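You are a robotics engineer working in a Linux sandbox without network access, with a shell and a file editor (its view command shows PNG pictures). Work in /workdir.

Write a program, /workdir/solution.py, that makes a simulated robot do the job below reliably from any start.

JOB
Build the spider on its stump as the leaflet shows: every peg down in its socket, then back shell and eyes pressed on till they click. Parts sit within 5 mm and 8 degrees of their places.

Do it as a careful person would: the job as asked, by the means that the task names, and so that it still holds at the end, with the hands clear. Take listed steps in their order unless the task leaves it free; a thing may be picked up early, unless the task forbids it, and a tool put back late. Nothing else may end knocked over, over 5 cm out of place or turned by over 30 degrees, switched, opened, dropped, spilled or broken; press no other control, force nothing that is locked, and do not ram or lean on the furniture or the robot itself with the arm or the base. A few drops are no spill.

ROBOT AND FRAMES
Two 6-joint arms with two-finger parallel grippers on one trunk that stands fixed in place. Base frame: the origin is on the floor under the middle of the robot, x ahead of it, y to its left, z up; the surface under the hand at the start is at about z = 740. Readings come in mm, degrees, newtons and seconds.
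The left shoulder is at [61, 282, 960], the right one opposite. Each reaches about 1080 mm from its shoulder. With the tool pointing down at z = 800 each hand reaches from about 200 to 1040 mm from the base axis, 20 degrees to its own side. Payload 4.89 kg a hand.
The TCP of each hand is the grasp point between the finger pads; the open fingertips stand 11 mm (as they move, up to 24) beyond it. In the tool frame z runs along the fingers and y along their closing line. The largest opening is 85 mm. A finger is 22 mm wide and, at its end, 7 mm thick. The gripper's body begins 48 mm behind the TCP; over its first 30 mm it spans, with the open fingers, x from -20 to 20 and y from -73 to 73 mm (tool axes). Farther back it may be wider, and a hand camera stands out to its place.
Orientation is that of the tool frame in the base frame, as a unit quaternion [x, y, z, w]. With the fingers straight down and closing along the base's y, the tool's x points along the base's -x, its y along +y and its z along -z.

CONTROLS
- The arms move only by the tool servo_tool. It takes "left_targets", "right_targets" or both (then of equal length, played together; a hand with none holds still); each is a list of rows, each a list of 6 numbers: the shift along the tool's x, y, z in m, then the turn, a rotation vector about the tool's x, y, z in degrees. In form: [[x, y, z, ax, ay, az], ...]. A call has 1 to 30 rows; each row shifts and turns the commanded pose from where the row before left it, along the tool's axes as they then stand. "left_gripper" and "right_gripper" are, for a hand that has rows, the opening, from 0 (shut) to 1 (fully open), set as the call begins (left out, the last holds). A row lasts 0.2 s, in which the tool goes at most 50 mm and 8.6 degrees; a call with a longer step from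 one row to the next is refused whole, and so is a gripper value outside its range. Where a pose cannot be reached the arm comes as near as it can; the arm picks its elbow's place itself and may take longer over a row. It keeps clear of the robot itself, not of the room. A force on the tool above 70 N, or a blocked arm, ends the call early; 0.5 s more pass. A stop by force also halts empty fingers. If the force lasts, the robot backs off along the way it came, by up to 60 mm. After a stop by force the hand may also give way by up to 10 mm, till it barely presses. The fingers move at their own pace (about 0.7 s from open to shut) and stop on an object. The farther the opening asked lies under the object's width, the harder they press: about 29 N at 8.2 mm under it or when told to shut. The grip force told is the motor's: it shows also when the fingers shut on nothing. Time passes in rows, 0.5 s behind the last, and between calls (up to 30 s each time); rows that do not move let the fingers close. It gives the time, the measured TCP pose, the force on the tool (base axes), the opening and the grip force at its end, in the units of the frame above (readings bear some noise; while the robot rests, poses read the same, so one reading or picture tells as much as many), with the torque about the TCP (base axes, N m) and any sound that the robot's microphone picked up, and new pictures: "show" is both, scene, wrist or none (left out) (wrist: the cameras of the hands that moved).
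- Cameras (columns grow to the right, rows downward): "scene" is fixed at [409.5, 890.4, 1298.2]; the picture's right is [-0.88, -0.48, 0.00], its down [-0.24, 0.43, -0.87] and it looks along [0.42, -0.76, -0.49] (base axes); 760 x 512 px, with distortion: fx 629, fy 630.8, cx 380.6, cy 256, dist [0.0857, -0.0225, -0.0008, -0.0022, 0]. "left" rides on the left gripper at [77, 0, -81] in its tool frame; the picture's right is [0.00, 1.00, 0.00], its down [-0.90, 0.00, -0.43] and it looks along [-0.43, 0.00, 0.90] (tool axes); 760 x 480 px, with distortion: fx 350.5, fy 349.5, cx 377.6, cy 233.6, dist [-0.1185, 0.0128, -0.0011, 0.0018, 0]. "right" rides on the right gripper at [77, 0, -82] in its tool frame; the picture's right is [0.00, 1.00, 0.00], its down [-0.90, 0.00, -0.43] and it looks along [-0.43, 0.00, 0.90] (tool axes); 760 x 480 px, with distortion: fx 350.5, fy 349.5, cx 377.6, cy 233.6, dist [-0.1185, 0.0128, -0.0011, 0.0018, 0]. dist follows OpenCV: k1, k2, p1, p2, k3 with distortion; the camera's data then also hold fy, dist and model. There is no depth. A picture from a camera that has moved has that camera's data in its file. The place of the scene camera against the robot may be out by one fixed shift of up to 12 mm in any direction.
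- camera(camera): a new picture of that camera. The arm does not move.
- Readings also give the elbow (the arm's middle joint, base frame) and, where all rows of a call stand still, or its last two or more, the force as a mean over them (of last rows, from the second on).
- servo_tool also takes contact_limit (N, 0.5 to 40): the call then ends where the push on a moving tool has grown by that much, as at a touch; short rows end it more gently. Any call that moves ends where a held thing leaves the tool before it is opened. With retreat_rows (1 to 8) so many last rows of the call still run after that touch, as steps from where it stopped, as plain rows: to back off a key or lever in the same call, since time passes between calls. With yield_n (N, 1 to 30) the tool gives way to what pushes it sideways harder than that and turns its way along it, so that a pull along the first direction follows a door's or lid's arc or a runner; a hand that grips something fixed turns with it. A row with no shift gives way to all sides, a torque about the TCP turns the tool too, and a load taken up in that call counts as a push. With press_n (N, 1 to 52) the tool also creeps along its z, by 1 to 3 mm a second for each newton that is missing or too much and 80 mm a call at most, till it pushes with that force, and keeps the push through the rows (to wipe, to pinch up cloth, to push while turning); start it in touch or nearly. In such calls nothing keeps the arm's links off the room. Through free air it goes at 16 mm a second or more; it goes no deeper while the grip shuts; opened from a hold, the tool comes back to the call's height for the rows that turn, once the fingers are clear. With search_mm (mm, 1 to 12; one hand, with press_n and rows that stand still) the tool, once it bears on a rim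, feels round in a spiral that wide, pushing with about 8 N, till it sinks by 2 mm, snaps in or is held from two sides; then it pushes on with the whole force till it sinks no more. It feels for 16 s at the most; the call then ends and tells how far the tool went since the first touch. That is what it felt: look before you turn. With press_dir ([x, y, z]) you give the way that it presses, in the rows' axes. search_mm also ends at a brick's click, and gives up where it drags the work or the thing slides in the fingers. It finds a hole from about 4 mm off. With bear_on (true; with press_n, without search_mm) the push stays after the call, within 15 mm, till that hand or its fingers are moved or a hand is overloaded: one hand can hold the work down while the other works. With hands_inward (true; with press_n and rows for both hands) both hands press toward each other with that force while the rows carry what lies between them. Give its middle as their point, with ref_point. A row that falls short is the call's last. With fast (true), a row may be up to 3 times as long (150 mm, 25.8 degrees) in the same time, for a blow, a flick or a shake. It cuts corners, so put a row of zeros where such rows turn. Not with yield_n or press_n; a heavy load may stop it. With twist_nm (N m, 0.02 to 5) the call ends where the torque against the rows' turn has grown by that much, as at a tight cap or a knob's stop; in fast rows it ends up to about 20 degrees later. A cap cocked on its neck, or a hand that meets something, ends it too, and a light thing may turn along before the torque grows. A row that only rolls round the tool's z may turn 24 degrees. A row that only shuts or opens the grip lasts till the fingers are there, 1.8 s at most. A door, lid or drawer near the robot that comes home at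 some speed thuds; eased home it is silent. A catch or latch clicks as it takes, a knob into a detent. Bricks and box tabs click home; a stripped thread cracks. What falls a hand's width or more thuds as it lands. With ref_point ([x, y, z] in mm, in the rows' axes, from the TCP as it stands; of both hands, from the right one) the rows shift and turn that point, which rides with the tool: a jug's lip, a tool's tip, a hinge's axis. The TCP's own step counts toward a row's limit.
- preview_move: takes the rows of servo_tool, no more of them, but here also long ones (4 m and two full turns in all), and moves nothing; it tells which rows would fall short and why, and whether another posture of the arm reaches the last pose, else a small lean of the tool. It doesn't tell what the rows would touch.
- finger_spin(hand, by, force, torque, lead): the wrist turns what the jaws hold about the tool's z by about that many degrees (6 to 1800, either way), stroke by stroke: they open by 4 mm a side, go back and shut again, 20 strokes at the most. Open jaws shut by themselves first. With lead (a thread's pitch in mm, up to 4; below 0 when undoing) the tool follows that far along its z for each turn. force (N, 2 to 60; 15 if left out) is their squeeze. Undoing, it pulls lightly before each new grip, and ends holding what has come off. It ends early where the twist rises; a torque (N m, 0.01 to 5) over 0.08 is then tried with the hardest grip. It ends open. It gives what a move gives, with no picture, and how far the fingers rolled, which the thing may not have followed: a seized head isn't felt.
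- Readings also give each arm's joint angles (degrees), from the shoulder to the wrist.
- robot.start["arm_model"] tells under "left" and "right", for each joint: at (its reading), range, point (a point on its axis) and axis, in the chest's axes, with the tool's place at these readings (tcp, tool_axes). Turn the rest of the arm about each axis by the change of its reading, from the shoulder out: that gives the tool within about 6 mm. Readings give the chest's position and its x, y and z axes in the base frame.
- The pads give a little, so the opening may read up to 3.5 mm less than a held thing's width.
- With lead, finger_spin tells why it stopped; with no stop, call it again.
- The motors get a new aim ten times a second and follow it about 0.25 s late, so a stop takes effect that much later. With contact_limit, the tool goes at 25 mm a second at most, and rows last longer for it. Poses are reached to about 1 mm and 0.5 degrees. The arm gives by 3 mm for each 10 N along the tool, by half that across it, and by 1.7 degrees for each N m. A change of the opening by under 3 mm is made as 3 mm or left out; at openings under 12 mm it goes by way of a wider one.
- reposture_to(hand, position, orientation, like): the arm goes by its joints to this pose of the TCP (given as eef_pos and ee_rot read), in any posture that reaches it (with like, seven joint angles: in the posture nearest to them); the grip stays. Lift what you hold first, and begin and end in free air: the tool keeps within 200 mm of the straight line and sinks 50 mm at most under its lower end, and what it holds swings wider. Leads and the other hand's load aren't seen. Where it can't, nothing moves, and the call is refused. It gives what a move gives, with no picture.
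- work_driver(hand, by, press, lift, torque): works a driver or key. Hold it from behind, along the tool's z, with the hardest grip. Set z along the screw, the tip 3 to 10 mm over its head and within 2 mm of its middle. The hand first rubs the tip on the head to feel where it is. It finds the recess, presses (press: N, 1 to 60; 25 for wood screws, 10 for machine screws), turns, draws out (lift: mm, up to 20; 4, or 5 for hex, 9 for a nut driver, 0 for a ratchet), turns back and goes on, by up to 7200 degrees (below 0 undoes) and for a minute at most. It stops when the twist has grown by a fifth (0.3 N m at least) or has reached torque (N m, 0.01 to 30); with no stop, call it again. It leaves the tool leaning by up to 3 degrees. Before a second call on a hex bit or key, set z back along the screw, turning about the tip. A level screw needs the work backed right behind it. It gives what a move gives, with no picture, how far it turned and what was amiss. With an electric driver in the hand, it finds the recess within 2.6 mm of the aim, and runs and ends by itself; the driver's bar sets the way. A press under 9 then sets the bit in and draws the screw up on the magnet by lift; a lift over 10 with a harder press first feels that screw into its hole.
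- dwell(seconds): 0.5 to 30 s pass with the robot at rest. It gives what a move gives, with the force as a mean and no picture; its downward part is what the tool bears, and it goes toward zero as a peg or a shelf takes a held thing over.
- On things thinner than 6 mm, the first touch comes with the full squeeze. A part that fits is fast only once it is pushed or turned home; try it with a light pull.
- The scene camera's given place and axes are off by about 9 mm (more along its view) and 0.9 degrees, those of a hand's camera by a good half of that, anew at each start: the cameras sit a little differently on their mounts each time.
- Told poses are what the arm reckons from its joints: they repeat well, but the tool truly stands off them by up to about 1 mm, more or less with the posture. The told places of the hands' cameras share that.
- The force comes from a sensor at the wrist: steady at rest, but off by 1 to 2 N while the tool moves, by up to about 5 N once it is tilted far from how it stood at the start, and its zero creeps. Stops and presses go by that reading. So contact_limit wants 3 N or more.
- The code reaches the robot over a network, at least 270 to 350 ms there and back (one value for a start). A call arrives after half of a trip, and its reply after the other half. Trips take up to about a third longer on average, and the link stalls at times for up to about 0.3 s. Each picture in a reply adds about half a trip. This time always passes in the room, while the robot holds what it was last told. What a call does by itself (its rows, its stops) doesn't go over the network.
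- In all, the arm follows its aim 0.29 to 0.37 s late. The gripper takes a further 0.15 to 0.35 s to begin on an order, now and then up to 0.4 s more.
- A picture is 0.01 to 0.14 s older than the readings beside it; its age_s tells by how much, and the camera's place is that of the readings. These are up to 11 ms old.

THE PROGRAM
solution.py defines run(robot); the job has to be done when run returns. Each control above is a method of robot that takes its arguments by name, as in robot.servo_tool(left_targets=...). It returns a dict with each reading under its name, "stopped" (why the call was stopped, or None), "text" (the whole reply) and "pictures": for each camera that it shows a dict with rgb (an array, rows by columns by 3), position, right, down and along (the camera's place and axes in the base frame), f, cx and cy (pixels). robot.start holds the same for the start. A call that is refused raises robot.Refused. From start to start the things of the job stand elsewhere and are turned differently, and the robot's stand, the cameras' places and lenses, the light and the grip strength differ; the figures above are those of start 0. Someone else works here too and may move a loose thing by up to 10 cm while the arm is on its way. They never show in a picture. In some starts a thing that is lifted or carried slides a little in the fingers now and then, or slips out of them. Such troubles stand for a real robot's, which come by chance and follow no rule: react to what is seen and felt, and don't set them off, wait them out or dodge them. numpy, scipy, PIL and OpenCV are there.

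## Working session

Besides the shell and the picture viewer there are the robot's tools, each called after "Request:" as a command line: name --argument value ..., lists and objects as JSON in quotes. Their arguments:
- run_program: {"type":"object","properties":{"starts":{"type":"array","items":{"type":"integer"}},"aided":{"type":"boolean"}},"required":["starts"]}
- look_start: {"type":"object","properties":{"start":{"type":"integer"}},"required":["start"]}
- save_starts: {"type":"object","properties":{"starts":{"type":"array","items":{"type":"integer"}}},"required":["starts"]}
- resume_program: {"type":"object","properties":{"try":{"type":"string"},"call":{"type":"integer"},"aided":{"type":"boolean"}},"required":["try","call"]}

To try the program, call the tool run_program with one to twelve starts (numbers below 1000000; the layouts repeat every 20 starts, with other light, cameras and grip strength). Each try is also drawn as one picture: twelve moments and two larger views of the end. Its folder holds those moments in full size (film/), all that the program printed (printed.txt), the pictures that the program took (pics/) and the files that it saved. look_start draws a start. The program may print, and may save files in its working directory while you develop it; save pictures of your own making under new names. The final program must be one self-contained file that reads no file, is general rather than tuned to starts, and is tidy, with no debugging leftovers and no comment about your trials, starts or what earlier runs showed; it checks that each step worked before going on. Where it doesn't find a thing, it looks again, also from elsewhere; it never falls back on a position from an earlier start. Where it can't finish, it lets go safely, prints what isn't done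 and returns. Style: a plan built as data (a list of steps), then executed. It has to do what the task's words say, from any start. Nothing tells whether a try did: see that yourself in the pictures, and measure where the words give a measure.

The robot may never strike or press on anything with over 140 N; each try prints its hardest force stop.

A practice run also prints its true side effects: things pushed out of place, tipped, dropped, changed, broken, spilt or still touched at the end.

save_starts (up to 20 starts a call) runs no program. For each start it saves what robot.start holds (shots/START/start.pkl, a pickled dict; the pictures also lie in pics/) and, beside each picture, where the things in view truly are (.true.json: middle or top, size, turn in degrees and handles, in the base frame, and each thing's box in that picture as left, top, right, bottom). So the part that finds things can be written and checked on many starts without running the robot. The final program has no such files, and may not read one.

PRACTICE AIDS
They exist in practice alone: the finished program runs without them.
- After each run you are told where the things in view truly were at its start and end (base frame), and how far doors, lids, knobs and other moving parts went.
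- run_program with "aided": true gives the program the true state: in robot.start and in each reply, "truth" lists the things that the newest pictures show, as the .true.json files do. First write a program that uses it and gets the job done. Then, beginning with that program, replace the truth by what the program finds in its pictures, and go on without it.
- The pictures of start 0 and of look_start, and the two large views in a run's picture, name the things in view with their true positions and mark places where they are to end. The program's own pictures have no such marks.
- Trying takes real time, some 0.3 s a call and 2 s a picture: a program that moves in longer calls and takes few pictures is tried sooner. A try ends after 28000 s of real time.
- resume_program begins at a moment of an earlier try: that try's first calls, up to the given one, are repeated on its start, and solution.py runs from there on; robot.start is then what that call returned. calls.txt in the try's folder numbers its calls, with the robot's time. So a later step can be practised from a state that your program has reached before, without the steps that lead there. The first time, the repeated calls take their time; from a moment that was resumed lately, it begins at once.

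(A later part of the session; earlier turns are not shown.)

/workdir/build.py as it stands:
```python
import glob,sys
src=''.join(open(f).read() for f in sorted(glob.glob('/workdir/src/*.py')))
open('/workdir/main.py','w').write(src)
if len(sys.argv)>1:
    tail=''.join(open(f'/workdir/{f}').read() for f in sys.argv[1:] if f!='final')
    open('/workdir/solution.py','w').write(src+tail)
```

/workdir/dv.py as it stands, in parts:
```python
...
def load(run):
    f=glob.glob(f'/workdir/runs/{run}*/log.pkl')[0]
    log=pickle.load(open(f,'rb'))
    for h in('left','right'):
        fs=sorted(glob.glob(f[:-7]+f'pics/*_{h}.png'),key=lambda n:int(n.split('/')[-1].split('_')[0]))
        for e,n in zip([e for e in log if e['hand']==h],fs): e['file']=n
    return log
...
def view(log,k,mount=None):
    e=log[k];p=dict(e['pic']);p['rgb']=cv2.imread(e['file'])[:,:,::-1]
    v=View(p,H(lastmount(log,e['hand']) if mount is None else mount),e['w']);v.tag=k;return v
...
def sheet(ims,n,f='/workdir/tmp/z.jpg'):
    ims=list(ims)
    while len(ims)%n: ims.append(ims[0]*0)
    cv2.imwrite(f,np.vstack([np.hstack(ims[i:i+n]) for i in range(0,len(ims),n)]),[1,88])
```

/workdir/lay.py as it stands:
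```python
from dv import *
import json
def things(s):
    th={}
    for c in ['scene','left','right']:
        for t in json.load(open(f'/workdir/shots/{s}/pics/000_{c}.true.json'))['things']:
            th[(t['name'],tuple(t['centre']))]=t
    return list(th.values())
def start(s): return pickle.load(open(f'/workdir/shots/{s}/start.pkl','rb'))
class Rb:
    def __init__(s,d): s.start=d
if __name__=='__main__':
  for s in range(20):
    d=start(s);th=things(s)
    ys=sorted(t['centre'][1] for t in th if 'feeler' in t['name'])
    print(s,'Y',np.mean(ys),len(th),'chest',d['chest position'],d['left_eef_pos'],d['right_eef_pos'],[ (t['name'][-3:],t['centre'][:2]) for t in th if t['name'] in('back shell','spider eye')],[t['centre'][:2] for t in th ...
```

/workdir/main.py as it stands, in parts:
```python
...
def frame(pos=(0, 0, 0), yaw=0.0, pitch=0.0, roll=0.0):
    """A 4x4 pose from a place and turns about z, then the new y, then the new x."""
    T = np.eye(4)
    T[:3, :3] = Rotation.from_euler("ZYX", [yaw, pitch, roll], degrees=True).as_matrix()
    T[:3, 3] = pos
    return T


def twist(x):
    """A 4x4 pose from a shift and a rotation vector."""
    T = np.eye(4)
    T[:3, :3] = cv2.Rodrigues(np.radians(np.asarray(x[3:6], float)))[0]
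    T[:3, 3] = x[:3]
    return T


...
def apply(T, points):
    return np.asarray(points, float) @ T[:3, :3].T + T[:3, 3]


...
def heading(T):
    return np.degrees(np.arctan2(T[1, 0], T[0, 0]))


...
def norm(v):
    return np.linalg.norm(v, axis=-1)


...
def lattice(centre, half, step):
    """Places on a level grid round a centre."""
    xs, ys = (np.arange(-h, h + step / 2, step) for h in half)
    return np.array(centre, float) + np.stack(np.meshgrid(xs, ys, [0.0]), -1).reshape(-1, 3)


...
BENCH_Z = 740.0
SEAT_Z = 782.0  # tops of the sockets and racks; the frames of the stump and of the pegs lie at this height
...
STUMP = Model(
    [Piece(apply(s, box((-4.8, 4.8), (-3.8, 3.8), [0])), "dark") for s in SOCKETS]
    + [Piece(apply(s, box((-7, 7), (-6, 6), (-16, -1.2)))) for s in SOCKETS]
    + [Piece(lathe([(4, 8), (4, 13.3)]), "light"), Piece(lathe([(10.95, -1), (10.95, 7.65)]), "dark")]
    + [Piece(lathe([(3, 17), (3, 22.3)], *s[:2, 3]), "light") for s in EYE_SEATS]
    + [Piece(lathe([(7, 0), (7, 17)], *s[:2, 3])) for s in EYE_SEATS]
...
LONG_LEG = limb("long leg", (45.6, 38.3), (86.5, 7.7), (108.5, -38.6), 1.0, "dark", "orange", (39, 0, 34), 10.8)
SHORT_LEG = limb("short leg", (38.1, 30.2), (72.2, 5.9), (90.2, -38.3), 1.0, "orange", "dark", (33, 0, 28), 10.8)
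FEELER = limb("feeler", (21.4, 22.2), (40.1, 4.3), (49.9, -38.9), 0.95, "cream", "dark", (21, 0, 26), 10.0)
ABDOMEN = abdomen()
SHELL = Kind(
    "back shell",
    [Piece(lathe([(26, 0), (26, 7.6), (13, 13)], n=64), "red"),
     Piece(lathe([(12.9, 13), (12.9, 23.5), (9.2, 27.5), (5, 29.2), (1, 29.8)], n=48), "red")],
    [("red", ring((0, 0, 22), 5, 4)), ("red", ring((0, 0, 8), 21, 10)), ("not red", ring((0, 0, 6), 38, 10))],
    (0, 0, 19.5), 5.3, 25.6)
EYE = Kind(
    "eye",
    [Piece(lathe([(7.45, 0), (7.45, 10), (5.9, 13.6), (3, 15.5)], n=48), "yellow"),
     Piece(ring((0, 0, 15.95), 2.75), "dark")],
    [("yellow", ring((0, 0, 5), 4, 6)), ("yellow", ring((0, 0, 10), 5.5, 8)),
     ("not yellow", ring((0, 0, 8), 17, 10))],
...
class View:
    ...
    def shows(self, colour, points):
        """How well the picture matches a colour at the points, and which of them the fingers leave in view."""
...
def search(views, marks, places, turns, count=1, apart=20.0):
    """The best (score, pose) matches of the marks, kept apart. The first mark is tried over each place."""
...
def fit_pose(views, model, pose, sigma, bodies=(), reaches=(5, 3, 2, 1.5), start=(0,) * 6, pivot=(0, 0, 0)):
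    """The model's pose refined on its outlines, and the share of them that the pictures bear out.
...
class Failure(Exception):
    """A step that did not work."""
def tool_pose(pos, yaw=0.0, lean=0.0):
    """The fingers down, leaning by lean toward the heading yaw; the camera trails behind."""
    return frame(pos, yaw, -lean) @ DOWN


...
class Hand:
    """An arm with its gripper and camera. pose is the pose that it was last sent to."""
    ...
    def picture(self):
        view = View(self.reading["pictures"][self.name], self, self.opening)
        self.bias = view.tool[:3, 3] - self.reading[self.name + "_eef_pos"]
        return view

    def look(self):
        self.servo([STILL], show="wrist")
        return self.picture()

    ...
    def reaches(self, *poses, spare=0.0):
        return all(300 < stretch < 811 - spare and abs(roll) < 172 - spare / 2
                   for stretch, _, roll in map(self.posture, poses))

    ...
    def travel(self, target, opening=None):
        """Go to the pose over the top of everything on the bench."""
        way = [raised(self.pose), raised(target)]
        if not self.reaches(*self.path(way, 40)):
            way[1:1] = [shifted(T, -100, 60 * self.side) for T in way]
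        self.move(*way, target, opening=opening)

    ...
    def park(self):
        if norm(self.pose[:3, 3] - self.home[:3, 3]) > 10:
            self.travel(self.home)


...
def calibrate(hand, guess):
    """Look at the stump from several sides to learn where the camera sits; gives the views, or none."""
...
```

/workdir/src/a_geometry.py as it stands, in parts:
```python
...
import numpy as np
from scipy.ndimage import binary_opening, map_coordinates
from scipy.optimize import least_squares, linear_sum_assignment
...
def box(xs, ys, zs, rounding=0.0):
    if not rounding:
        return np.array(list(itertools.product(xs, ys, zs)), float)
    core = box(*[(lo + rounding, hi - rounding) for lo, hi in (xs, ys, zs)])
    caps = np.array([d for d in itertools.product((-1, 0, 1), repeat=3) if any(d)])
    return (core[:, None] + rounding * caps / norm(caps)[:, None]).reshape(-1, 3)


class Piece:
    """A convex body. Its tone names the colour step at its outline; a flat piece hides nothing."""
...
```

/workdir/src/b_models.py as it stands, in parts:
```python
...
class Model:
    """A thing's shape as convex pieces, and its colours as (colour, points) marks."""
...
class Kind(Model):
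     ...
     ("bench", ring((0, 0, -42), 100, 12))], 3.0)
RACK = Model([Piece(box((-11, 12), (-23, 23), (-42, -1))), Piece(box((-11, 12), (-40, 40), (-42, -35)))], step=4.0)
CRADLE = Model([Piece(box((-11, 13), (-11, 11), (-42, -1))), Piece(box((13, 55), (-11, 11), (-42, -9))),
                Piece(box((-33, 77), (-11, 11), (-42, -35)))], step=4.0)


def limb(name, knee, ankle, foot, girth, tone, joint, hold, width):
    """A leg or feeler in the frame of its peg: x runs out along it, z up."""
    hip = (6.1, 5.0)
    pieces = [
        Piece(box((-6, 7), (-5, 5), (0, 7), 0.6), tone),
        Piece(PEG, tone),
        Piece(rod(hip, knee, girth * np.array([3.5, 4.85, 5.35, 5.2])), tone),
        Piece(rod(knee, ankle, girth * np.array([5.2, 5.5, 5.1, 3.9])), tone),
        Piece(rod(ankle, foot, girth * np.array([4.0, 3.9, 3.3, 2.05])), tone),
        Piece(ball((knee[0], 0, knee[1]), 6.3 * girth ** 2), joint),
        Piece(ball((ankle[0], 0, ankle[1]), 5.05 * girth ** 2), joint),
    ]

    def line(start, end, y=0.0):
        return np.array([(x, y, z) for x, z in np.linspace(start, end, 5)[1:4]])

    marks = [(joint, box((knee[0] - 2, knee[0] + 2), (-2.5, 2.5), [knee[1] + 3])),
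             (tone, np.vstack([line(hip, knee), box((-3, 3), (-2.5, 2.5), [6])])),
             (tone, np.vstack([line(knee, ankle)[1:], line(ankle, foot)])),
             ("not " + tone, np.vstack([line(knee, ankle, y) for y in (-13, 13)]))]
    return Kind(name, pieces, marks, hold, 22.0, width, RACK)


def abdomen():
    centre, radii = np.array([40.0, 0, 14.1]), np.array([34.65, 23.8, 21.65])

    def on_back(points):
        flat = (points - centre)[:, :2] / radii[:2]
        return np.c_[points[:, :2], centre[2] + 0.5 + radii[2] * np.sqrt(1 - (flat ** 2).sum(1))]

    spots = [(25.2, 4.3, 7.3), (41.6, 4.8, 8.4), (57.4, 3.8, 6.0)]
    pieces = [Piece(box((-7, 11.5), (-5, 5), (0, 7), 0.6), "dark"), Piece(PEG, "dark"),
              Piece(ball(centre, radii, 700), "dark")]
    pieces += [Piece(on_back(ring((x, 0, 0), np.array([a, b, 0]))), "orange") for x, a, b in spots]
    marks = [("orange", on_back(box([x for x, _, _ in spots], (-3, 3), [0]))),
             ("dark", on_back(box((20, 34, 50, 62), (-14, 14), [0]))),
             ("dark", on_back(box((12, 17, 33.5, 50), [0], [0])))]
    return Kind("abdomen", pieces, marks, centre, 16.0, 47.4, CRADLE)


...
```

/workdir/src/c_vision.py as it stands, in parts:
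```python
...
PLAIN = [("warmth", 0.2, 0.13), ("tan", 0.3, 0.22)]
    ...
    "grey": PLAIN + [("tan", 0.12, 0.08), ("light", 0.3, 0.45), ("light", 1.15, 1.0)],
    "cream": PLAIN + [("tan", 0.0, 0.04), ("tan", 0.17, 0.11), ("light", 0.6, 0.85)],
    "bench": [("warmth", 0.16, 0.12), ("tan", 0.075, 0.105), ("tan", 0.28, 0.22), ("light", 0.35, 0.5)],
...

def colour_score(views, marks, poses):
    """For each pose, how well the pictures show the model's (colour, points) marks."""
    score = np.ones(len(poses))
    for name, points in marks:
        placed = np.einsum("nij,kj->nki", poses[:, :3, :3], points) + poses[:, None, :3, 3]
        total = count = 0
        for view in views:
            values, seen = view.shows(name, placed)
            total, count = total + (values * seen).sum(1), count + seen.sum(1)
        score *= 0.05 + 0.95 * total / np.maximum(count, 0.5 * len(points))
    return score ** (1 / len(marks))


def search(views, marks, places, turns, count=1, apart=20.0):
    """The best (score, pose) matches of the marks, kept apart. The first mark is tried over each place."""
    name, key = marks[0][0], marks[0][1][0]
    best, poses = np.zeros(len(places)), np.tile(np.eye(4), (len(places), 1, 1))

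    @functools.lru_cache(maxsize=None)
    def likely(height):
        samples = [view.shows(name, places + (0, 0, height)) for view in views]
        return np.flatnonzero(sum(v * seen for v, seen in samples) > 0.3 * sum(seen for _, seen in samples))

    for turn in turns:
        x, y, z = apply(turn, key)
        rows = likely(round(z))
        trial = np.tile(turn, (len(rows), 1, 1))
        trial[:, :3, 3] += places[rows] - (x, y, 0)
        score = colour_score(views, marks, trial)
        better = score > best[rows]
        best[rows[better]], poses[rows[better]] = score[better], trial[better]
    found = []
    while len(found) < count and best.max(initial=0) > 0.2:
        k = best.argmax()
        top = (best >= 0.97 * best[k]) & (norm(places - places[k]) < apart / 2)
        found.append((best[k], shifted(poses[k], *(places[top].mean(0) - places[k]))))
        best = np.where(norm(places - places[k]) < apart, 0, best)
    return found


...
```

View /workdir/tmp/z.jpg

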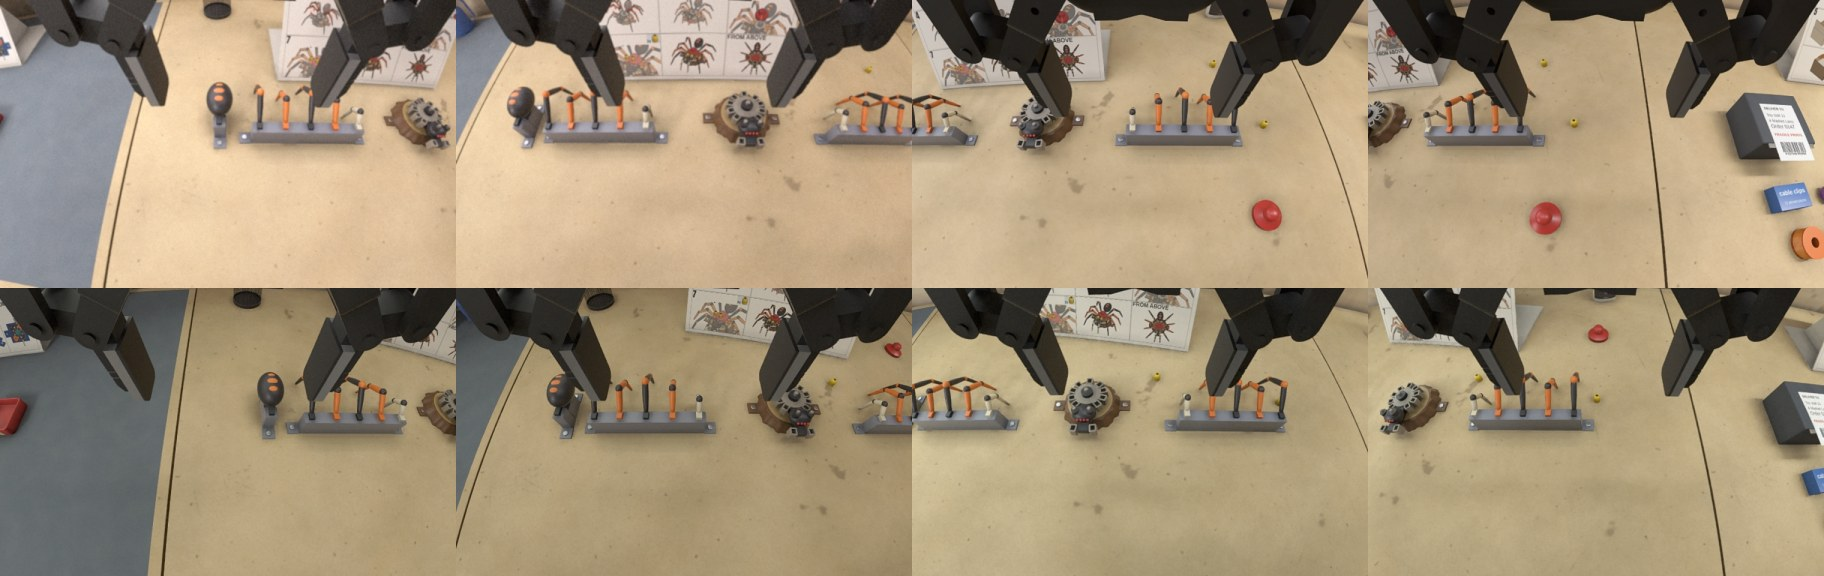

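```bash
cd /workdir && cat > src/f_bench.py <<'E'


# ---------------------------------------------------------------- what is on the bench

KIT = {ABDOMEN: 1, LONG_LEG: 4, SHORT_LEG: 4, FEELER: 2, SHELL: 1, EYE: 2}
WORK_AREA = (850, 0, 0), (350, 700)  # its middle and half its size
OVERVIEWS = [  # x, y out to the hand's side, yaw to that side, lean; the later rounds are for what is still missing
    [(640, 300, 0, 0), (780, 450, 0, 0), (780, 150, 0, 0)],
    [(860, 300, 0, 10), (760, 20, -30, 10), (700, 520, 30, 0), (560, 150, 0, 0)],
    [(800, 380, -90, 0), (780, 220, 90, 0), (740, 80, -60, 0), (560, 450, 0, 0)],
]


class Part:
    """A part of the kit where it was last seen, and the seat that it has been fitted to."""

    def __init__(self, kind, pose):
        self.kind, self.pose, self.seat = kind, pose, None


class Bench:
    """The hands, and what they have seen."""

    def __init__(self, robot):
        self.hands = [Hand(robot, "left"), Hand(robot, "right")]
        self.stump, self.parts, self.fixtures = None, [], []
        self.bare = self.clutter = np.zeros((0, 3))

    def of_kind(self, kind):
        return [part for part in self.parts if part.kind is kind]

    def things(self, without=None):
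        return self.fixtures + [(part.kind, part.pose) for part in self.parts if part is not without]

    def bodies(self, near, without=None):
        """The things that may hide something at that pose, as (pieces, pose)."""
        return [(model.pieces, pose) for model, pose in self.things(without) if norm(pose[:3, 3] - near[:3, 3]) < 170]

    def cloud(self, without=None):
        return np.vstack([apply(pose, model.cloud) for model, pose in self.things(without)])

    def use(self, hand):
        """Get the other arm out of this one's way."""
        for other in self.hands:
            if other is not hand:
                other.park()

    def overviews(self, stations):
        views = []
        for hand in self.hands:
            self.use(hand)
            for x, y, yaw, lean in stations:
                tool = tool_pose((x, y * hand.side, 1010), yaw * hand.side, lean)
                if hand.reaches(tool):
                    hand.travel(tool, 85)
                    views.append(hand.look())
        return views

    def map_floor(self, views):
        """Note where the bare top shows, and stand columns on large unknown things; gives the latter's places."""
        centre, half = WORK_AREA
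        cells = lattice(centre, half, 10) + (0, 0, BENCH_Z)
        samples = [view.shows("bench", cells) for view in views]
        bare = np.any([seen & (match > 0.5) for match, seen in samples], axis=0)
        unknown = np.any([seen for _, seen in samples], axis=0) & ~bare
        unknown &= cKDTree(self.cloud()[:, :2]).query(cells[:, :2])[0] > 20
        unknown = binary_opening(unknown.reshape(-1, half[0] // 5 + 1), np.ones((6, 6))).ravel()
        self.bare = cells[bare]
        self.clutter = np.vstack([cells[unknown] + (0, 0, z) for z in range(0, 270, 20)])


def slack(kind):
    """How far a standing part may be off a rough pose, for each shift and turn."""
    return (4, 4, 0.3, 0.3, 0.3, 0) if kind.round else (4, 4, 0.5, 1, 1, 4)


def standing(kind):
    """The poses at the origin that a part has as it stands on the bench or in its rack."""
    if kind.round:
        return [frame((0, 0, BENCH_Z))]
    return [frame((0, 0, SEAT_Z), yaw, 0 if kind is ABDOMEN else 1) for yaw in range(0, 360, 5)]


def find_parts(bench, views, kind):
    """Add the parts of a kind that are still missing, as far as the pictures show them."""
    places = lattice(*WORK_AREA, 3)
    if len(bench.clutter):
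        places = places[cKDTree(bench.clutter).query(places + (0, 0, BENCH_Z), distance_upper_bound=12)[0] > 12]
    missing = KIT[kind] - len(bench.of_kind(kind))
    found = []
    for score, pose in search(views, kind.marks, places, standing(kind), KIT[kind] + 3, 14.0):
        fit = fit_pose(views, kind, pose, slack(kind), bench.bodies(pose), (3, 2, 1.5))
        found.append((score * fit.support, fit.pose))
    for merit, pose in sorted(found, key=lambda f: -f[0]):
        core = apply(pose, kind.hold)
        apart = all(norm(apply(part.pose, part.kind.hold) - core) > 14 for part in bench.parts)
        if missing and apart and merit > 0.3:
            bench.parts.append(Part(kind, pose))
            if kind.stand:
                bench.fixtures.append((kind.stand, frame((*pose[:2, 3], SEAT_Z), heading(pose))))
            missing -= 1


def find_stump(bench, views):
    """Find the stump and learn the cameras' mounts on it."""
    turns = [frame((0, 0, SEAT_Z), yaw) for yaw in range(0, 360, 8)]
    for _, guess in search(views, STUMP.marks, lattice((780, 0, 0), (180, 400), 4), turns, 3, 60.0):
        for hand in sorted(bench.hands, key=lambda hand: -hand.side * guess[1, 3]):
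            bench.use(hand)
            if not calibrate(hand, guess):
                break
            guess = hand.stump
        else:
            bench.stump = frame(np.mean([hand.stump[:3, 3] for hand in bench.hands], axis=0), heading(guess))
            bench.fixtures.append((STUMP, bench.stump))
            return


def survey(bench):
    """Find the stump and every part, looking from further places while something is missing."""
    views = [hand.picture() for hand in bench.hands]
    for stations in OVERVIEWS:
        views = views[-6:] + bench.overviews(stations)
        if bench.stump is None:
            find_stump(bench, views)
        if bench.stump is None:
            continue
        for kind in KIT:
            if kind is SHELL:
                bench.map_floor(views)
            find_parts(bench, views, kind)
        if len(bench.parts) == sum(KIT.values()):
            return
    raise Failure("the stump or some of the parts were not found")
E
python3 build.py; cat > t20.py <<'E'
from lay import *
import main,sys
def truthpose(t):
    off={'long spider leg':52.3,'short spider leg':43.3,'spider feeler':23.3,'spider abdomen':34.2}.get(t['name'],0)
    return np.array([t['centre'][0]-off,t['centre'][1]])
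NM={'long spider leg':LONG_LEG,'short spider leg':SHORT_LEG,'spider feeler':FEELER,'spider abdomen':ABDOMEN,'back shell':SHELL,'spider eye':EYE}
if __name__=='__main__':
  ims=[]
  for s in map(int,sys.argv[2:]):
    l=load(f'{sys.argv[1]}_start{s}');d=start(s%20);b=Bench(Rb(d));th=things(s%20)
    views=[view(l,k) for k,e in enumerate(l) if 'calib' not in e['who']][:8]
    b.stump=l[-1]['stump'] if l[-1]['stump'] is not None else [e['stump'] for e in l if e['stump'] is not None][-1];b.fixtures=[(STUMP,b.stump)]
    _s=main.search;_f=main.fit_pose;rec=[]
    def S(*a,**k):
        r=_s(*a,**k);rec.clear();rec.extend([[x[0]] for x in r]);return r
    def F(*a,**k):
        r=_f(*a,**k);e=[x for x in rec if len(x)==1][0];e+=[r.support,r.pose];return r
    main.search=S;main.fit_pose=F;t=time.time();print('start',s)
    for kind in KIT:
        if kind is SHELL: b.map_floor(views)
        find_parts(b,views,kind);T=[truthpose(t) for t in th if NM.get(t['name']) is kind]
        print('  ',kind.name[:6],len(b.of_kind(kind)),' '.join(f"{'' if (e:=min(norm(p[:2,3]-x) for x in T))<6 else 'X'}{a:.2f}/{c:.2f}({e:.0f})" for a,c,p in rec))
    main.search=_s;main.fit_pose=_f;print('  ',round(time.time()-t,1))
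    im=np.zeros((71,141,3),np.uint8)
    for P,c in((b.bare,(120,170,200)),(b.clutter,(0,0,255)),(b.cloud(),(255,0,0))):
        im[(np.rint((1200-P[:,0])/10)).astype(int),(np.rint((700-P[:,1])/10)).astype(int)]=c
    ims.append(cv2.resize(im,None,fx=3,fy=3,interpolation=cv2.INTER_NEAREST))
  sheet(ims,3)
E
python3 t20.py 010 0 1 2 3 4 5 6 8 9
```

```text
Traceback (most recent call last):
  File "/workdir/t20.py", line 12, in <module>
    b.stump=l[-1]['stump'] if l[-1]['stump'] is not None else [e['stump'] for e in l if e['stump'] is not None][-1];b.fixtures=[(STUMP,b.stump)]
                                                              ~~~~~~~~~~~~~~~~~~~~~~~~~~~~~~~~~~~~~~~~~~~~~~~~~^^^^
IndexError: list index out of range
```

View /workdir/tmp/z.jpg

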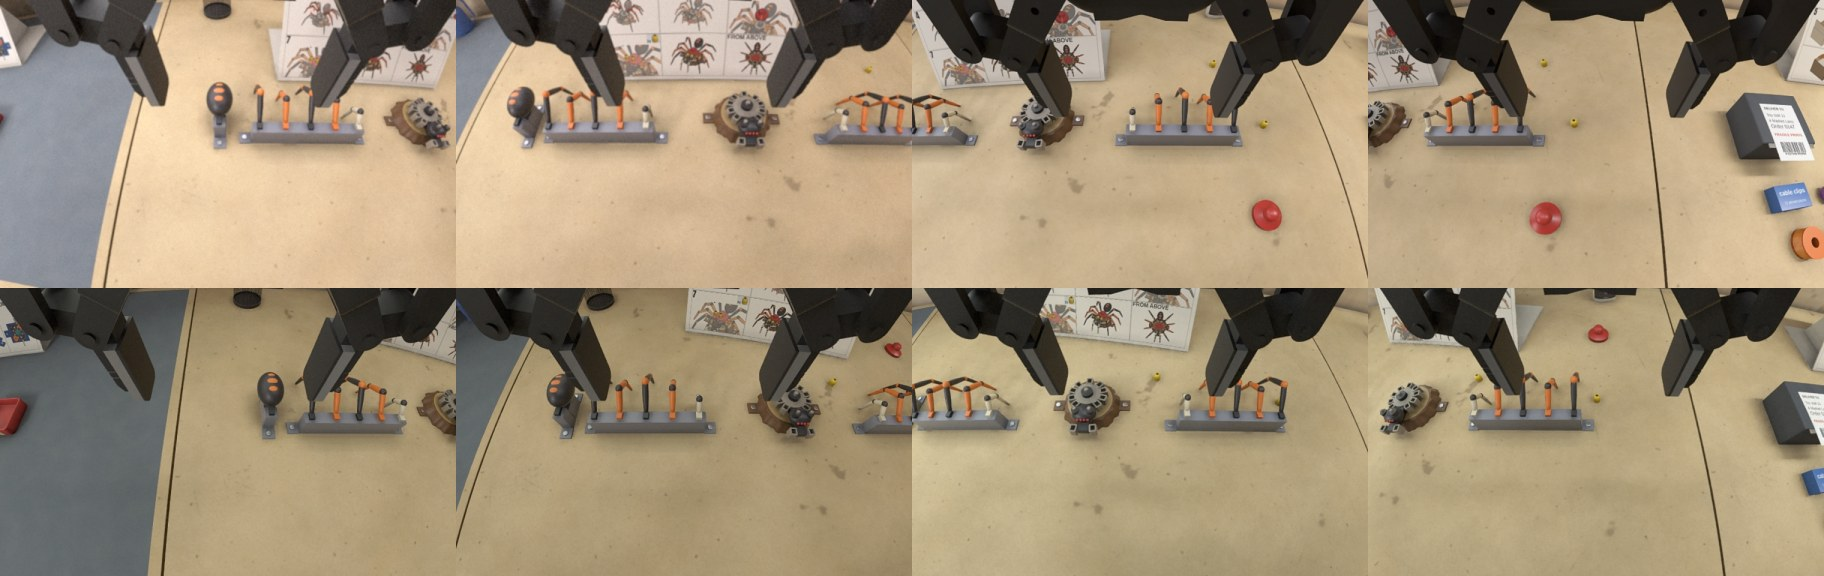

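```bash
cd /workdir && python3 - <<'E'
from dv import *
import re
for s in (0,1,2,3,4,5,6,8,9):
    f=f'runs/010_start{s}/';l=pickle.load(open(f+'log.pkl','rb'))
    for line in open(f+'dev.txt'):
        m=re.match(r'(left|right) \d (\[.*?\]) (\[.*\])',line)
        if m:
            e=[e for e in l if e['hand']==m[1]][-1];e['mount']=twist(eval(m[2]));e['stump']=twist(eval(m[3]))
    for e in l:e['pic']['rgb']=None
    pickle.dump(l,open(f+'log.pkl','wb'))
E
python3 t20.py 010 0 1 2 3 4 5 6 8 9
```

```text
start 0
   abdome 1 0.64/0.72(2) X0.61/0.26(67) X0.54/0.71(81) X0.47/0.12(104)
   long l 4 0.83/0.73(1) 0.83/0.78(2) 0.83/0.84(1) 0.79/0.68(1) X0.73/0.22(29) X0.67/0.21(60) X0.58/0.18(7)
   short  4 0.95/0.70(2) 0.85/0.64(1) 0.78/0.72(2) 0.78/0.61(1) X0.56/0.11(32) X0.50/0.12(30) X0.50/0.11(25)
   feeler 0 X0.83/0.21(355) X0.81/0.16(350) X0.77/0.33(281) X0.77/0.12(361) X0.76/0.35(294)
   back s 1 0.96/0.53(0) X0.78/0.09(10) X0.73/0.10(12) X0.70/0.06(17)
   eye 2 0.98/0.74(1) 0.97/0.80(1) X0.39/0.13(11) X0.37/0.19(12) X0.34/0.08(18)
   23.5
start 1
   abdome 0 X0.53/0.16(154) X0.49/0.10(219) X0.42/0.13(643) X0.41/0.12(153)
   long l 3 0.86/0.70(1) 0.81/0.74(1) 0.77/0.69(1) X0.64/0.20(87) X0.55/0.13(82) X0.54/0.14(35) X0.53/0.16(84)
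   short  4 0.80/0.58(1) 0.80/0.69(1) 0.79/0.67(1) 0.77/0.60(1) X0.63/0.17(38) X0.61/0.10(36) X0.57/0.10(23)
   feeler 1 X0.88/0.30(156) X0.86/0.36(139) X0.83/0.31(159) X0.82/0.23(107) X0.78/0.12(472)
   back s 1 0.96/0.65(0) X0.81/0.10(9) X0.77/0.07(16) X0.72/0.09(15)
   eye 2 0.98/0.83(2) 0.97/0.87(1) X0.52/0.40(566) X0.31/0.18(665) X0.26/0.17(609)
   24.6
start 2
   abdome 1 0.80/0.73(1) X0.67/0.70(82) X0.60/0.13(645) X0.60/0.23(67)
   long l 4 0.84/0.84(1) 0.83/0.81(0) 0.82/0.80(1) X0.70/0.48(7) X0.64/0.16(33) X0.63/0.25(70) X0.56/0.22(12)
   short  4 0.89/0.75(1) 0.85/0.72(0) 0.84/0.74(1) 0.82/0.80(1) X0.68/0.17(45) X0.68/0.08(27) X0.64/0.14(68)
   feeler 2 X0.83/0.58(352) X0.81/0.45(327) X0.80/0.26(366) X0.80/0.34(204) X0.79/0.41(378)
   back s 1 0.95/0.83(2) X0.81/0.09(10) X0.69/0.11(24) X0.69/0.10(16)
   eye 2 0.99/0.88(1) 0.89/0.86(1) X0.50/0.55(341) X0.42/0.05(14) X0.34/0.33(340)
   23.0
start 3
   abdome 1 0.66/0.71(1) X0.53/0.23(67) X0.49/0.15(183) X0.47/0.75(80)
   long l 4 0.84/0.78(1) 0.84/0.78(1) 0.83/0.72(1) 0.81/0.78(1) 0.72/0.21(5) X0.65/0.20(52) X0.62/0.17(39)
   short  4 0.84/0.75(1) 0.84/0.77(1) 0.82/0.70(0) 0.74/0.59(0) X0.56/0.13(70) X0.53/0.11(33) X0.51/0.10(23)
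   feeler 1 0.75/0.69(1) X0.74/0.39(256) X0.73/0.21(518) X0.73/0.21(404) X0.72/0.14(505)
   back s 1 0.97/0.72(1) X0.86/0.07(10) X0.76/0.10(12) X0.73/0.10(14)
   eye 2 0.98/0.89(2) 0.97/0.77(0) X0.49/0.28(642) X0.38/0.12(14) X0.38/0.28(573)
   17.3
start 4
   abdome 0 X0.47/0.27(67) X0.44/0.15(138) X0.44/0.09(107) X0.44/0.35(8)
   long l 4 0.84/0.80(2) 0.84/0.82(0) 0.81/0.83(0) 0.79/0.84(2) X0.58/0.24(29) X0.57/0.12(53) X0.56/0.19(8)
   short  3 0.85/0.73(1) 0.83/0.71(0) 0.75/0.74(0) X0.68/0.35(79) X0.55/0.09(35) X0.51/0.13(29) X0.49/0.12(28)
   feeler 0 X0.75/0.29(230) X0.73/0.33(306) X0.73/0.33(295) X0.73/0.37(270) X0.71/0.40(191)
   back s 1 0.96/0.57(1) X0.78/0.10(10) X0.72/0.10(15) X0.70/0.12(13)
   eye 2 0.98/0.91(1) 0.98/0.92(1) X0.58/0.24(13) X0.49/0.21(465) X0.40/0.16(16)
   18.5
start 5
   abdome 0 X0.46/0.16(684) X0.45/0.16(734) X0.44/0.14(759) X0.42/0.13(146)
   long l 4 0.81/0.77(2) 0.78/0.75(2) 0.67/0.62(2) 0.62/0.78(3) X0.55/0.26(7) X0.53/0.16(88) X0.53/0.20(9)
   short  4 0.82/0.69(2) 0.78/0.70(2) 0.66/0.60(2) 0.63/0.75(2) X0.63/0.13(24) X0.57/0.10(67) X0.51/0.12(31)
   feeler 1 X0.76/0.31(264) X0.75/0.33(263) 0.74/0.75(2) X0.73/0.40(249) X0.72/0.29(281)
   back s 1 0.99/0.58(3) X0.80/0.09(12) X0.80/0.07(10) X0.74/0.10(16)
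   eye 2 0.97/0.81(2) 0.97/0.85(3) X0.46/0.10(12) X0.39/0.13(16) X0.32/0.08(15)
   19.9
start 6
   abdome 1 X0.62/0.24(65) 0.60/0.54(2) X0.54/0.52(79) X0.45/0.13(100)
   long l 4 0.85/0.81(2) 0.78/0.60(1) 0.78/0.75(2) 0.75/0.64(1) X0.70/0.24(45) X0.64/0.18(35) X0.63/0.13(45)
   short  4 0.82/0.58(1) 0.81/0.60(2) 0.78/0.74(2) 0.76/0.58(2) X0.55/0.06(31) X0.54/0.13(24) X0.54/0.09(28)
   feeler 0 X0.71/0.37(194) X0.71/0.12(351) 0.70/0.38(2) X0.70/0.42(250) X0.69/0.36(213)
   back s 1 0.98/0.56(0) X0.81/0.10(12) 0.73/0.30(2) X0.70/0.13(8)
   eye 2 1.00/0.91(1) 0.97/0.67(1) X0.49/0.23(13) X0.47/0.27(371) X0.46/0.35(355)
   15.9
start 8
   abdome 1 X0.58/0.13(161) 0.56/0.71(2) X0.47/0.22(198) X0.46/0.25(67)
   long l 3 0.85/0.75(2) 0.85/0.58(2) X0.78/0.25(94) 0.73/0.57(2) X0.63/0.14(29) X0.62/0.11(35) X0.61/0.11(88)
   short  4 0.77/0.59(2) 0.73/0.55(2) 0.72/0.70(3) X0.72/0.17(25) 0.71/0.53(3) X0.67/0.20(47) X0.60/0.11(7)
   feeler 0 X0.88/0.32(202) X0.80/0.34(160) X0.79/0.25(238) X0.78/0.18(346) X0.77/0.29(514)
   back s 1 0.90/0.70(2) 0.75/0.70(3) X0.68/0.08(18) X0.66/0.09(18)
   eye 2 0.92/0.72(1) 0.92/0.75(1) X0.45/0.24(373) X0.42/0.18(327) X0.42/0.24(320)
   16.3
start 9
   abdome 0 0.51/0.36(5) X0.46/0.23(67) X0.46/0.10(102) X0.44/0.14(221)
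   long l 4 0.87/0.77(1) 0.84/0.79(1) 0.83/0.77(1) 0.82/0.83(1) X0.70/0.17(23) X0.58/0.13(34) X0.57/0.12(54)
   short  4 0.85/0.66(1) 0.84/0.65(1) 0.77/0.63(1) 0.75/0.67(2) X0.55/0.08(107) X0.52/0.09(28) X0.51/0.13(75)
   feeler 0 X0.85/0.19(361) X0.84/0.12(372) X0.82/0.19(391) X0.82/0.24(379) X0.81/0.27(361)
   back s 1 0.93/0.56(2) 0.77/0.50(2) X0.73/0.09(19) X0.68/0.08(21)
   eye 2 0.98/0.69(1) 0.97/0.68(1) X0.47/0.41(564) X0.40/0.35(509) X0.30/0.16(11)
   21.9
```

View /workdir/tmp/z.jpg

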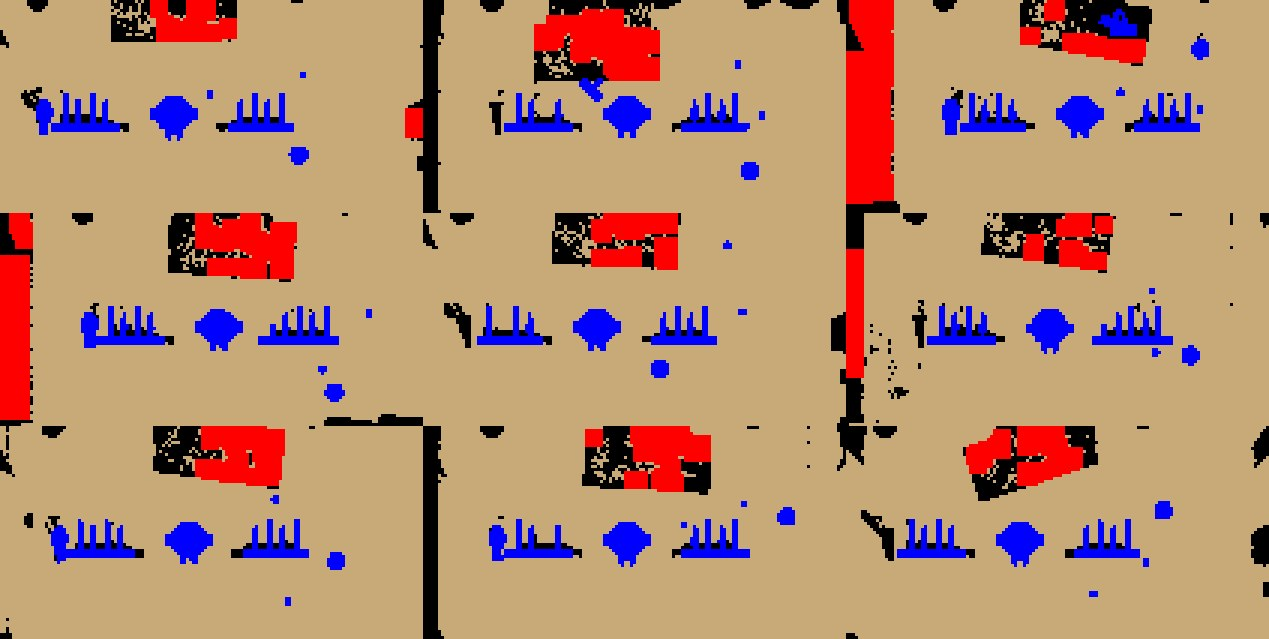

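```bash
cd /workdir && python3 - <<'E'
p='src/a_geometry.py';s=open(p).read()
s=s.replace("from scipy.ndimage import binary_opening, map_coordinates","from scipy.ndimage import binary_dilation, map_coordinates, uniform_filter")
open(p,'w').write(s)
p='src/b_models.py';s=open(p).read()
s=s.replace('''RACK = Model([Piece(box((-11, 12), (-23, 23), (-42, -1))), Piece(box((-11, 12), (-40, 40), (-42, -35)))], step=4.0)
''','''RACK = Model([Piece(box((-11, 12), (-23, 23), (-42, -1))), Piece(box((-11, 12), (-40, 40), (-42, -35)))],
             [("steel", box((-6, 6), (-13, 13), [-1]))], 4.0)
''')
s=s.replace('''Piece(box((-33, 77), (-11, 11), (-42, -35)))], step=4.0)''','''Piece(box((-33, 77), (-11, 11), (-42, -35)))],
               [("steel", box((-28, -16), (-6, 6), [-36]))], 4.0)''')
s=s.replace('''    marks = [("orange", on_back(box([x for x, _, _ in spots], (-3, 3), [0]))),
             ("dark", on_back(box((20, 34, 50, 62), (-14, 14), [0]))),
             ("dark", on_back(box((12, 17, 33.5, 50), [0], [0])))]''','''    marks = [("orange", on_back(box((41.6, 25.2, 57.4), (0, -2.5, 2.5), [0]))),
             ("dark", on_back(box((20, 34, 50, 62), (-14, 14), [0]))),
             ("dark", box((-3, 1), (-2, 2), [6]))]''')
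s=s.replace('''marks = [(joint, box((knee[0] - 2, knee[0] + 2), (-2.5, 2.5), [knee[1] + 3])),''','''marks = [(joint, box((knee[0], knee[0] - 2), (0, -2.5, 2.5), [knee[1] + 2])),''')
open(p,'w').write(s)
p='src/c_vision.py';s=open(p).read()
s=s.replace('''    "cream": PLAIN''','''    "steel": [("tan", 0.05, 0.0), ("warmth", 0.12, 0.07)],
    "cream": PLAIN''')
a=s.index('def colour_score(');b=s.index('def search(')
s=s[:a]+'''def colour_match(views, colour, points):
    """How well the pictures show a colour at each row of points; near cameras count most."""
    total = count = nearest = 0
    for view in views:
        match, seen = view.shows(colour, points)
        weight = (200 / norm(points[:, 0] - view.pose[:3, 3])) ** 4
        total, count = total + weight * (match * seen).sum(1), count + weight * seen.sum(1)
        nearest = np.maximum(nearest, weight * seen.any(1))
    return total / np.maximum(count, 0.5 * points.shape[1] * nearest + 1e-9)


def colour_score(views, marks, poses):
    """For each pose, how well the pictures show the model's (colour, points) marks."""
    score = np.ones(len(poses))
    for colour, points in marks:
        placed = np.einsum("nij,kj->nki", poses[:, :3, :3], points) + poses[:, None, :3, 3]
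        score *= 0.05 + 0.95 * colour_match(views, colour, placed)
    return score ** (1 / len(marks))


'''+s[b:]
s=s.replace('''    name, key = marks[0][0], marks[0][1][0]''','''    colour, key = marks[0][0], marks[0][1][0]''')
s=s.replace('''        samples = [view.shows(name, places + (0, 0, height)) for view in views]
        return np.flatnonzero(sum(v * seen for v, seen in samples) > 0.3 * sum(seen for _, seen in samples))
''','''        return np.flatnonzero(colour_match(views, colour, places[:, None] + (0, 0, height)) > 0.25)
''')
open(p,'w').write(s)
p='src/f_bench.py';s=open(p).read()
s=s.replace('''        unknown = binary_opening(unknown.reshape(-1, half[0] // 5 + 1), np.ones((6, 6))).ravel()
''','''        large = uniform_filter(unknown.reshape(-1, half[0] // 5 + 1).astype(float), 11) > 0.62
        unknown &= binary_dilation(large, iterations=4).ravel()
        unknown |= large.ravel()
''')
s=s.replace('''; gives the latter's places."""''','''."""''')
s=s.replace('''        for kind in KIT:
            if kind is SHELL:
                bench.map_floor(views)
''','''        bench.map_floor(views)
        for kind in KIT:
''')
s=s.replace('''    found = []
    for score, pose in search(views, kind.marks, places''','''    marks, found = kind.marks + (kind.stand.marks if kind.stand else []), []
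    for score, pose in search(views, marks, places''')
open(p,'w').write(s)
p='t20.py';s=open(p).read()
s=s.replace("if kind is SHELL: b.map","if kind is ABDOMEN: b.map")
s=s.replace("for a,c,p in rec))","for a,c,p in sorted(rec,key=lambda r:-r[0]*r[1])[:KIT[kind]+1]),end=' |')")
open(p,'w').write(s)
E
python3 build.py; python3 t20.py 010 0 1 2 3 4 5 6 8 9
```

```text
start 0
   abdome 1 0.90/0.74(2) X0.62/0.27(68) |   long l 4 0.85/0.84(1) 0.92/0.77(1) 0.88/0.72(1) 0.84/0.68(1) X0.72/0.22(53) |   short  4 0.95/0.70(2) 0.86/0.71(2) 0.90/0.64(1) 0.81/0.61(1) X0.49/0.13(143) |   feeler 1 0.73/0.60(0) 0.72/0.35(2) X0.65/0.29(304) |   back s 1 0.97/0.53(0) X0.79/0.09(9) |   eye 2 0.96/0.81(1) 0.98/0.74(1) |   29.4
start 1
   abdome 1 0.71/0.71(1) X0.50/0.25(65) |   long l 4 0.92/0.71(1) 0.80/0.74(1) 0.82/0.71(1) 0.77/0.70(1) X0.60/0.25(70) |   short  4 0.87/0.69(1) 0.85/0.67(1) 0.90/0.59(1) 0.83/0.61(1) 0.52/0.13(5) |   feeler 2 0.73/0.65(1) 0.68/0.48(3) X0.67/0.38(141) |   back s 1 0.97/0.65(0) X0.81/0.10(9) |   eye 2 0.97/0.86(1) 0.99/0.83(2) |   36.2
start 2
   abdome 1 0.88/0.75(1) X0.69/0.22(18) |   long l 4 0.93/0.82(0) 0.90/0.84(1) 0.80/0.80(1) 0.82/0.74(1) X0.65/0.29(68) |   short  4 0.92/0.74(1) 0.86/0.80(1) 0.95/0.72(0) 0.89/0.74(1) X0.53/0.23(43) |   feeler 2 0.77/0.74(1) 0.69/0.71(1) X0.68/0.42(190) |   back s 1 0.96/0.83(2) 0.81/0.62(2) |   eye 2 0.98/0.88(1) 0.91/0.86(1) X0.29/0.22(801) |   21.5
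start 3
   abdome 1 0.85/0.71(1) X0.64/0.18(16) |   long l 4 0.90/0.78(1) 0.90/0.78(1) 0.90/0.78(1) 0.88/0.72(1) 0.71/0.21(5) |   short  4 0.95/0.75(1) 0.90/0.77(1) 0.89/0.70(0) 0.85/0.59(0) X0.47/0.17(13) |   feeler 2 0.74/0.69(1) 0.71/0.60(0) X0.65/0.42(193) |   back s 1 0.97/0.73(1) X0.73/0.10(14) |   eye 2 0.99/0.89(2) 0.97/0.76(0) X0.24/0.03(232) |   21.7
start 4
   abdome 1 0.78/0.74(2) X0.56/0.22(66) |   long l 4 0.88/0.84(2) 0.92/0.80(2) 0.86/0.82(0) 0.83/0.83(0) X0.65/0.18(50) |   short  4 0.93/0.73(2) 0.90/0.72(0) 0.84/0.74(0) 0.76/0.67(2) X0.47/0.17(157) |   feeler 1 0.75/0.70(1) 0.73/0.36(2) X0.65/0.36(192) |   back s 1 0.96/0.57(1) X0.73/0.13(14) |   eye 2 0.98/0.92(1) 0.98/0.91(1) X0.57/0.24(13) |   21.0
start 5
   abdome 0 X0.43/0.19(791) X0.51/0.16(792) |   long l 4 0.88/0.77(2) 0.86/0.75(2) 0.76/0.62(2) 0.75/0.58(3) 0.64/0.23(4) |   short  4 0.91/0.69(2) 0.86/0.71(2) 0.78/0.75(2) 0.81/0.59(2) 0.44/0.17(3) |   feeler 1 0.70/0.72(2) 0.71/0.42(3) X0.66/0.25(84) |   back s 1 0.99/0.58(3) X0.72/0.11(15) |   eye 2 0.97/0.85(3) 0.97/0.81(2) X0.34/0.19(543) |   22.2
start 6
   abdome 1 0.88/0.75(2) X0.63/0.25(65) |   long l 4 0.92/0.80(2) 0.75/0.76(2) 0.85/0.64(1) 0.80/0.60(1) X0.73/0.18(51) |   short  4 0.88/0.74(2) 0.86/0.61(2) 0.90/0.58(1) 0.81/0.58(2) X0.46/0.12(122) |   feeler 2 0.72/0.62(2) 0.72/0.50(1) X0.65/0.34(242) |   back s 1 0.99/0.56(0) X0.72/0.10(9) |   eye 2 1.00/0.91(1) 0.97/0.66(1) X0.48/0.23(13) |   19.7
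start 8
   abdome 1 0.80/0.71(2) X0.52/0.23(67) |   long l 4 0.87/0.76(2) 0.85/0.75(2) 0.92/0.58(2) 0.85/0.57(2) X0.61/0.24(71) |   short  4 0.83/0.69(3) 0.89/0.57(2) 0.82/0.55(2) 0.86/0.51(3) X0.51/0.16(25) |   feeler 2 0.70/0.72(2) 0.71/0.56(1) X0.66/0.22(72) |   back s 1 0.95/0.69(2) 0.79/0.71(3) |   eye 2 0.93/0.75(1) 0.96/0.70(1) X0.42/0.11(12) |   20.5
start 9
   abdome 1 0.73/0.76(2) X0.59/0.22(66) |   long l 4 0.86/0.83(1) 0.88/0.79(1) 0.90/0.77(1) 0.87/0.77(1) X0.62/0.20(53) |   short  4 0.91/0.66(1) 0.91/0.65(1) 0.84/0.66(2) 0.80/0.64(1) X0.46/0.14(39) |   feeler 2 0.76/0.59(1) 0.73/0.60(1) X0.67/0.41(244) |   back s 1 0.94/0.56(2) 0.75/0.50(2) |   eye 2 0.97/0.69(1) 0.96/0.68(1) |   23.5
```

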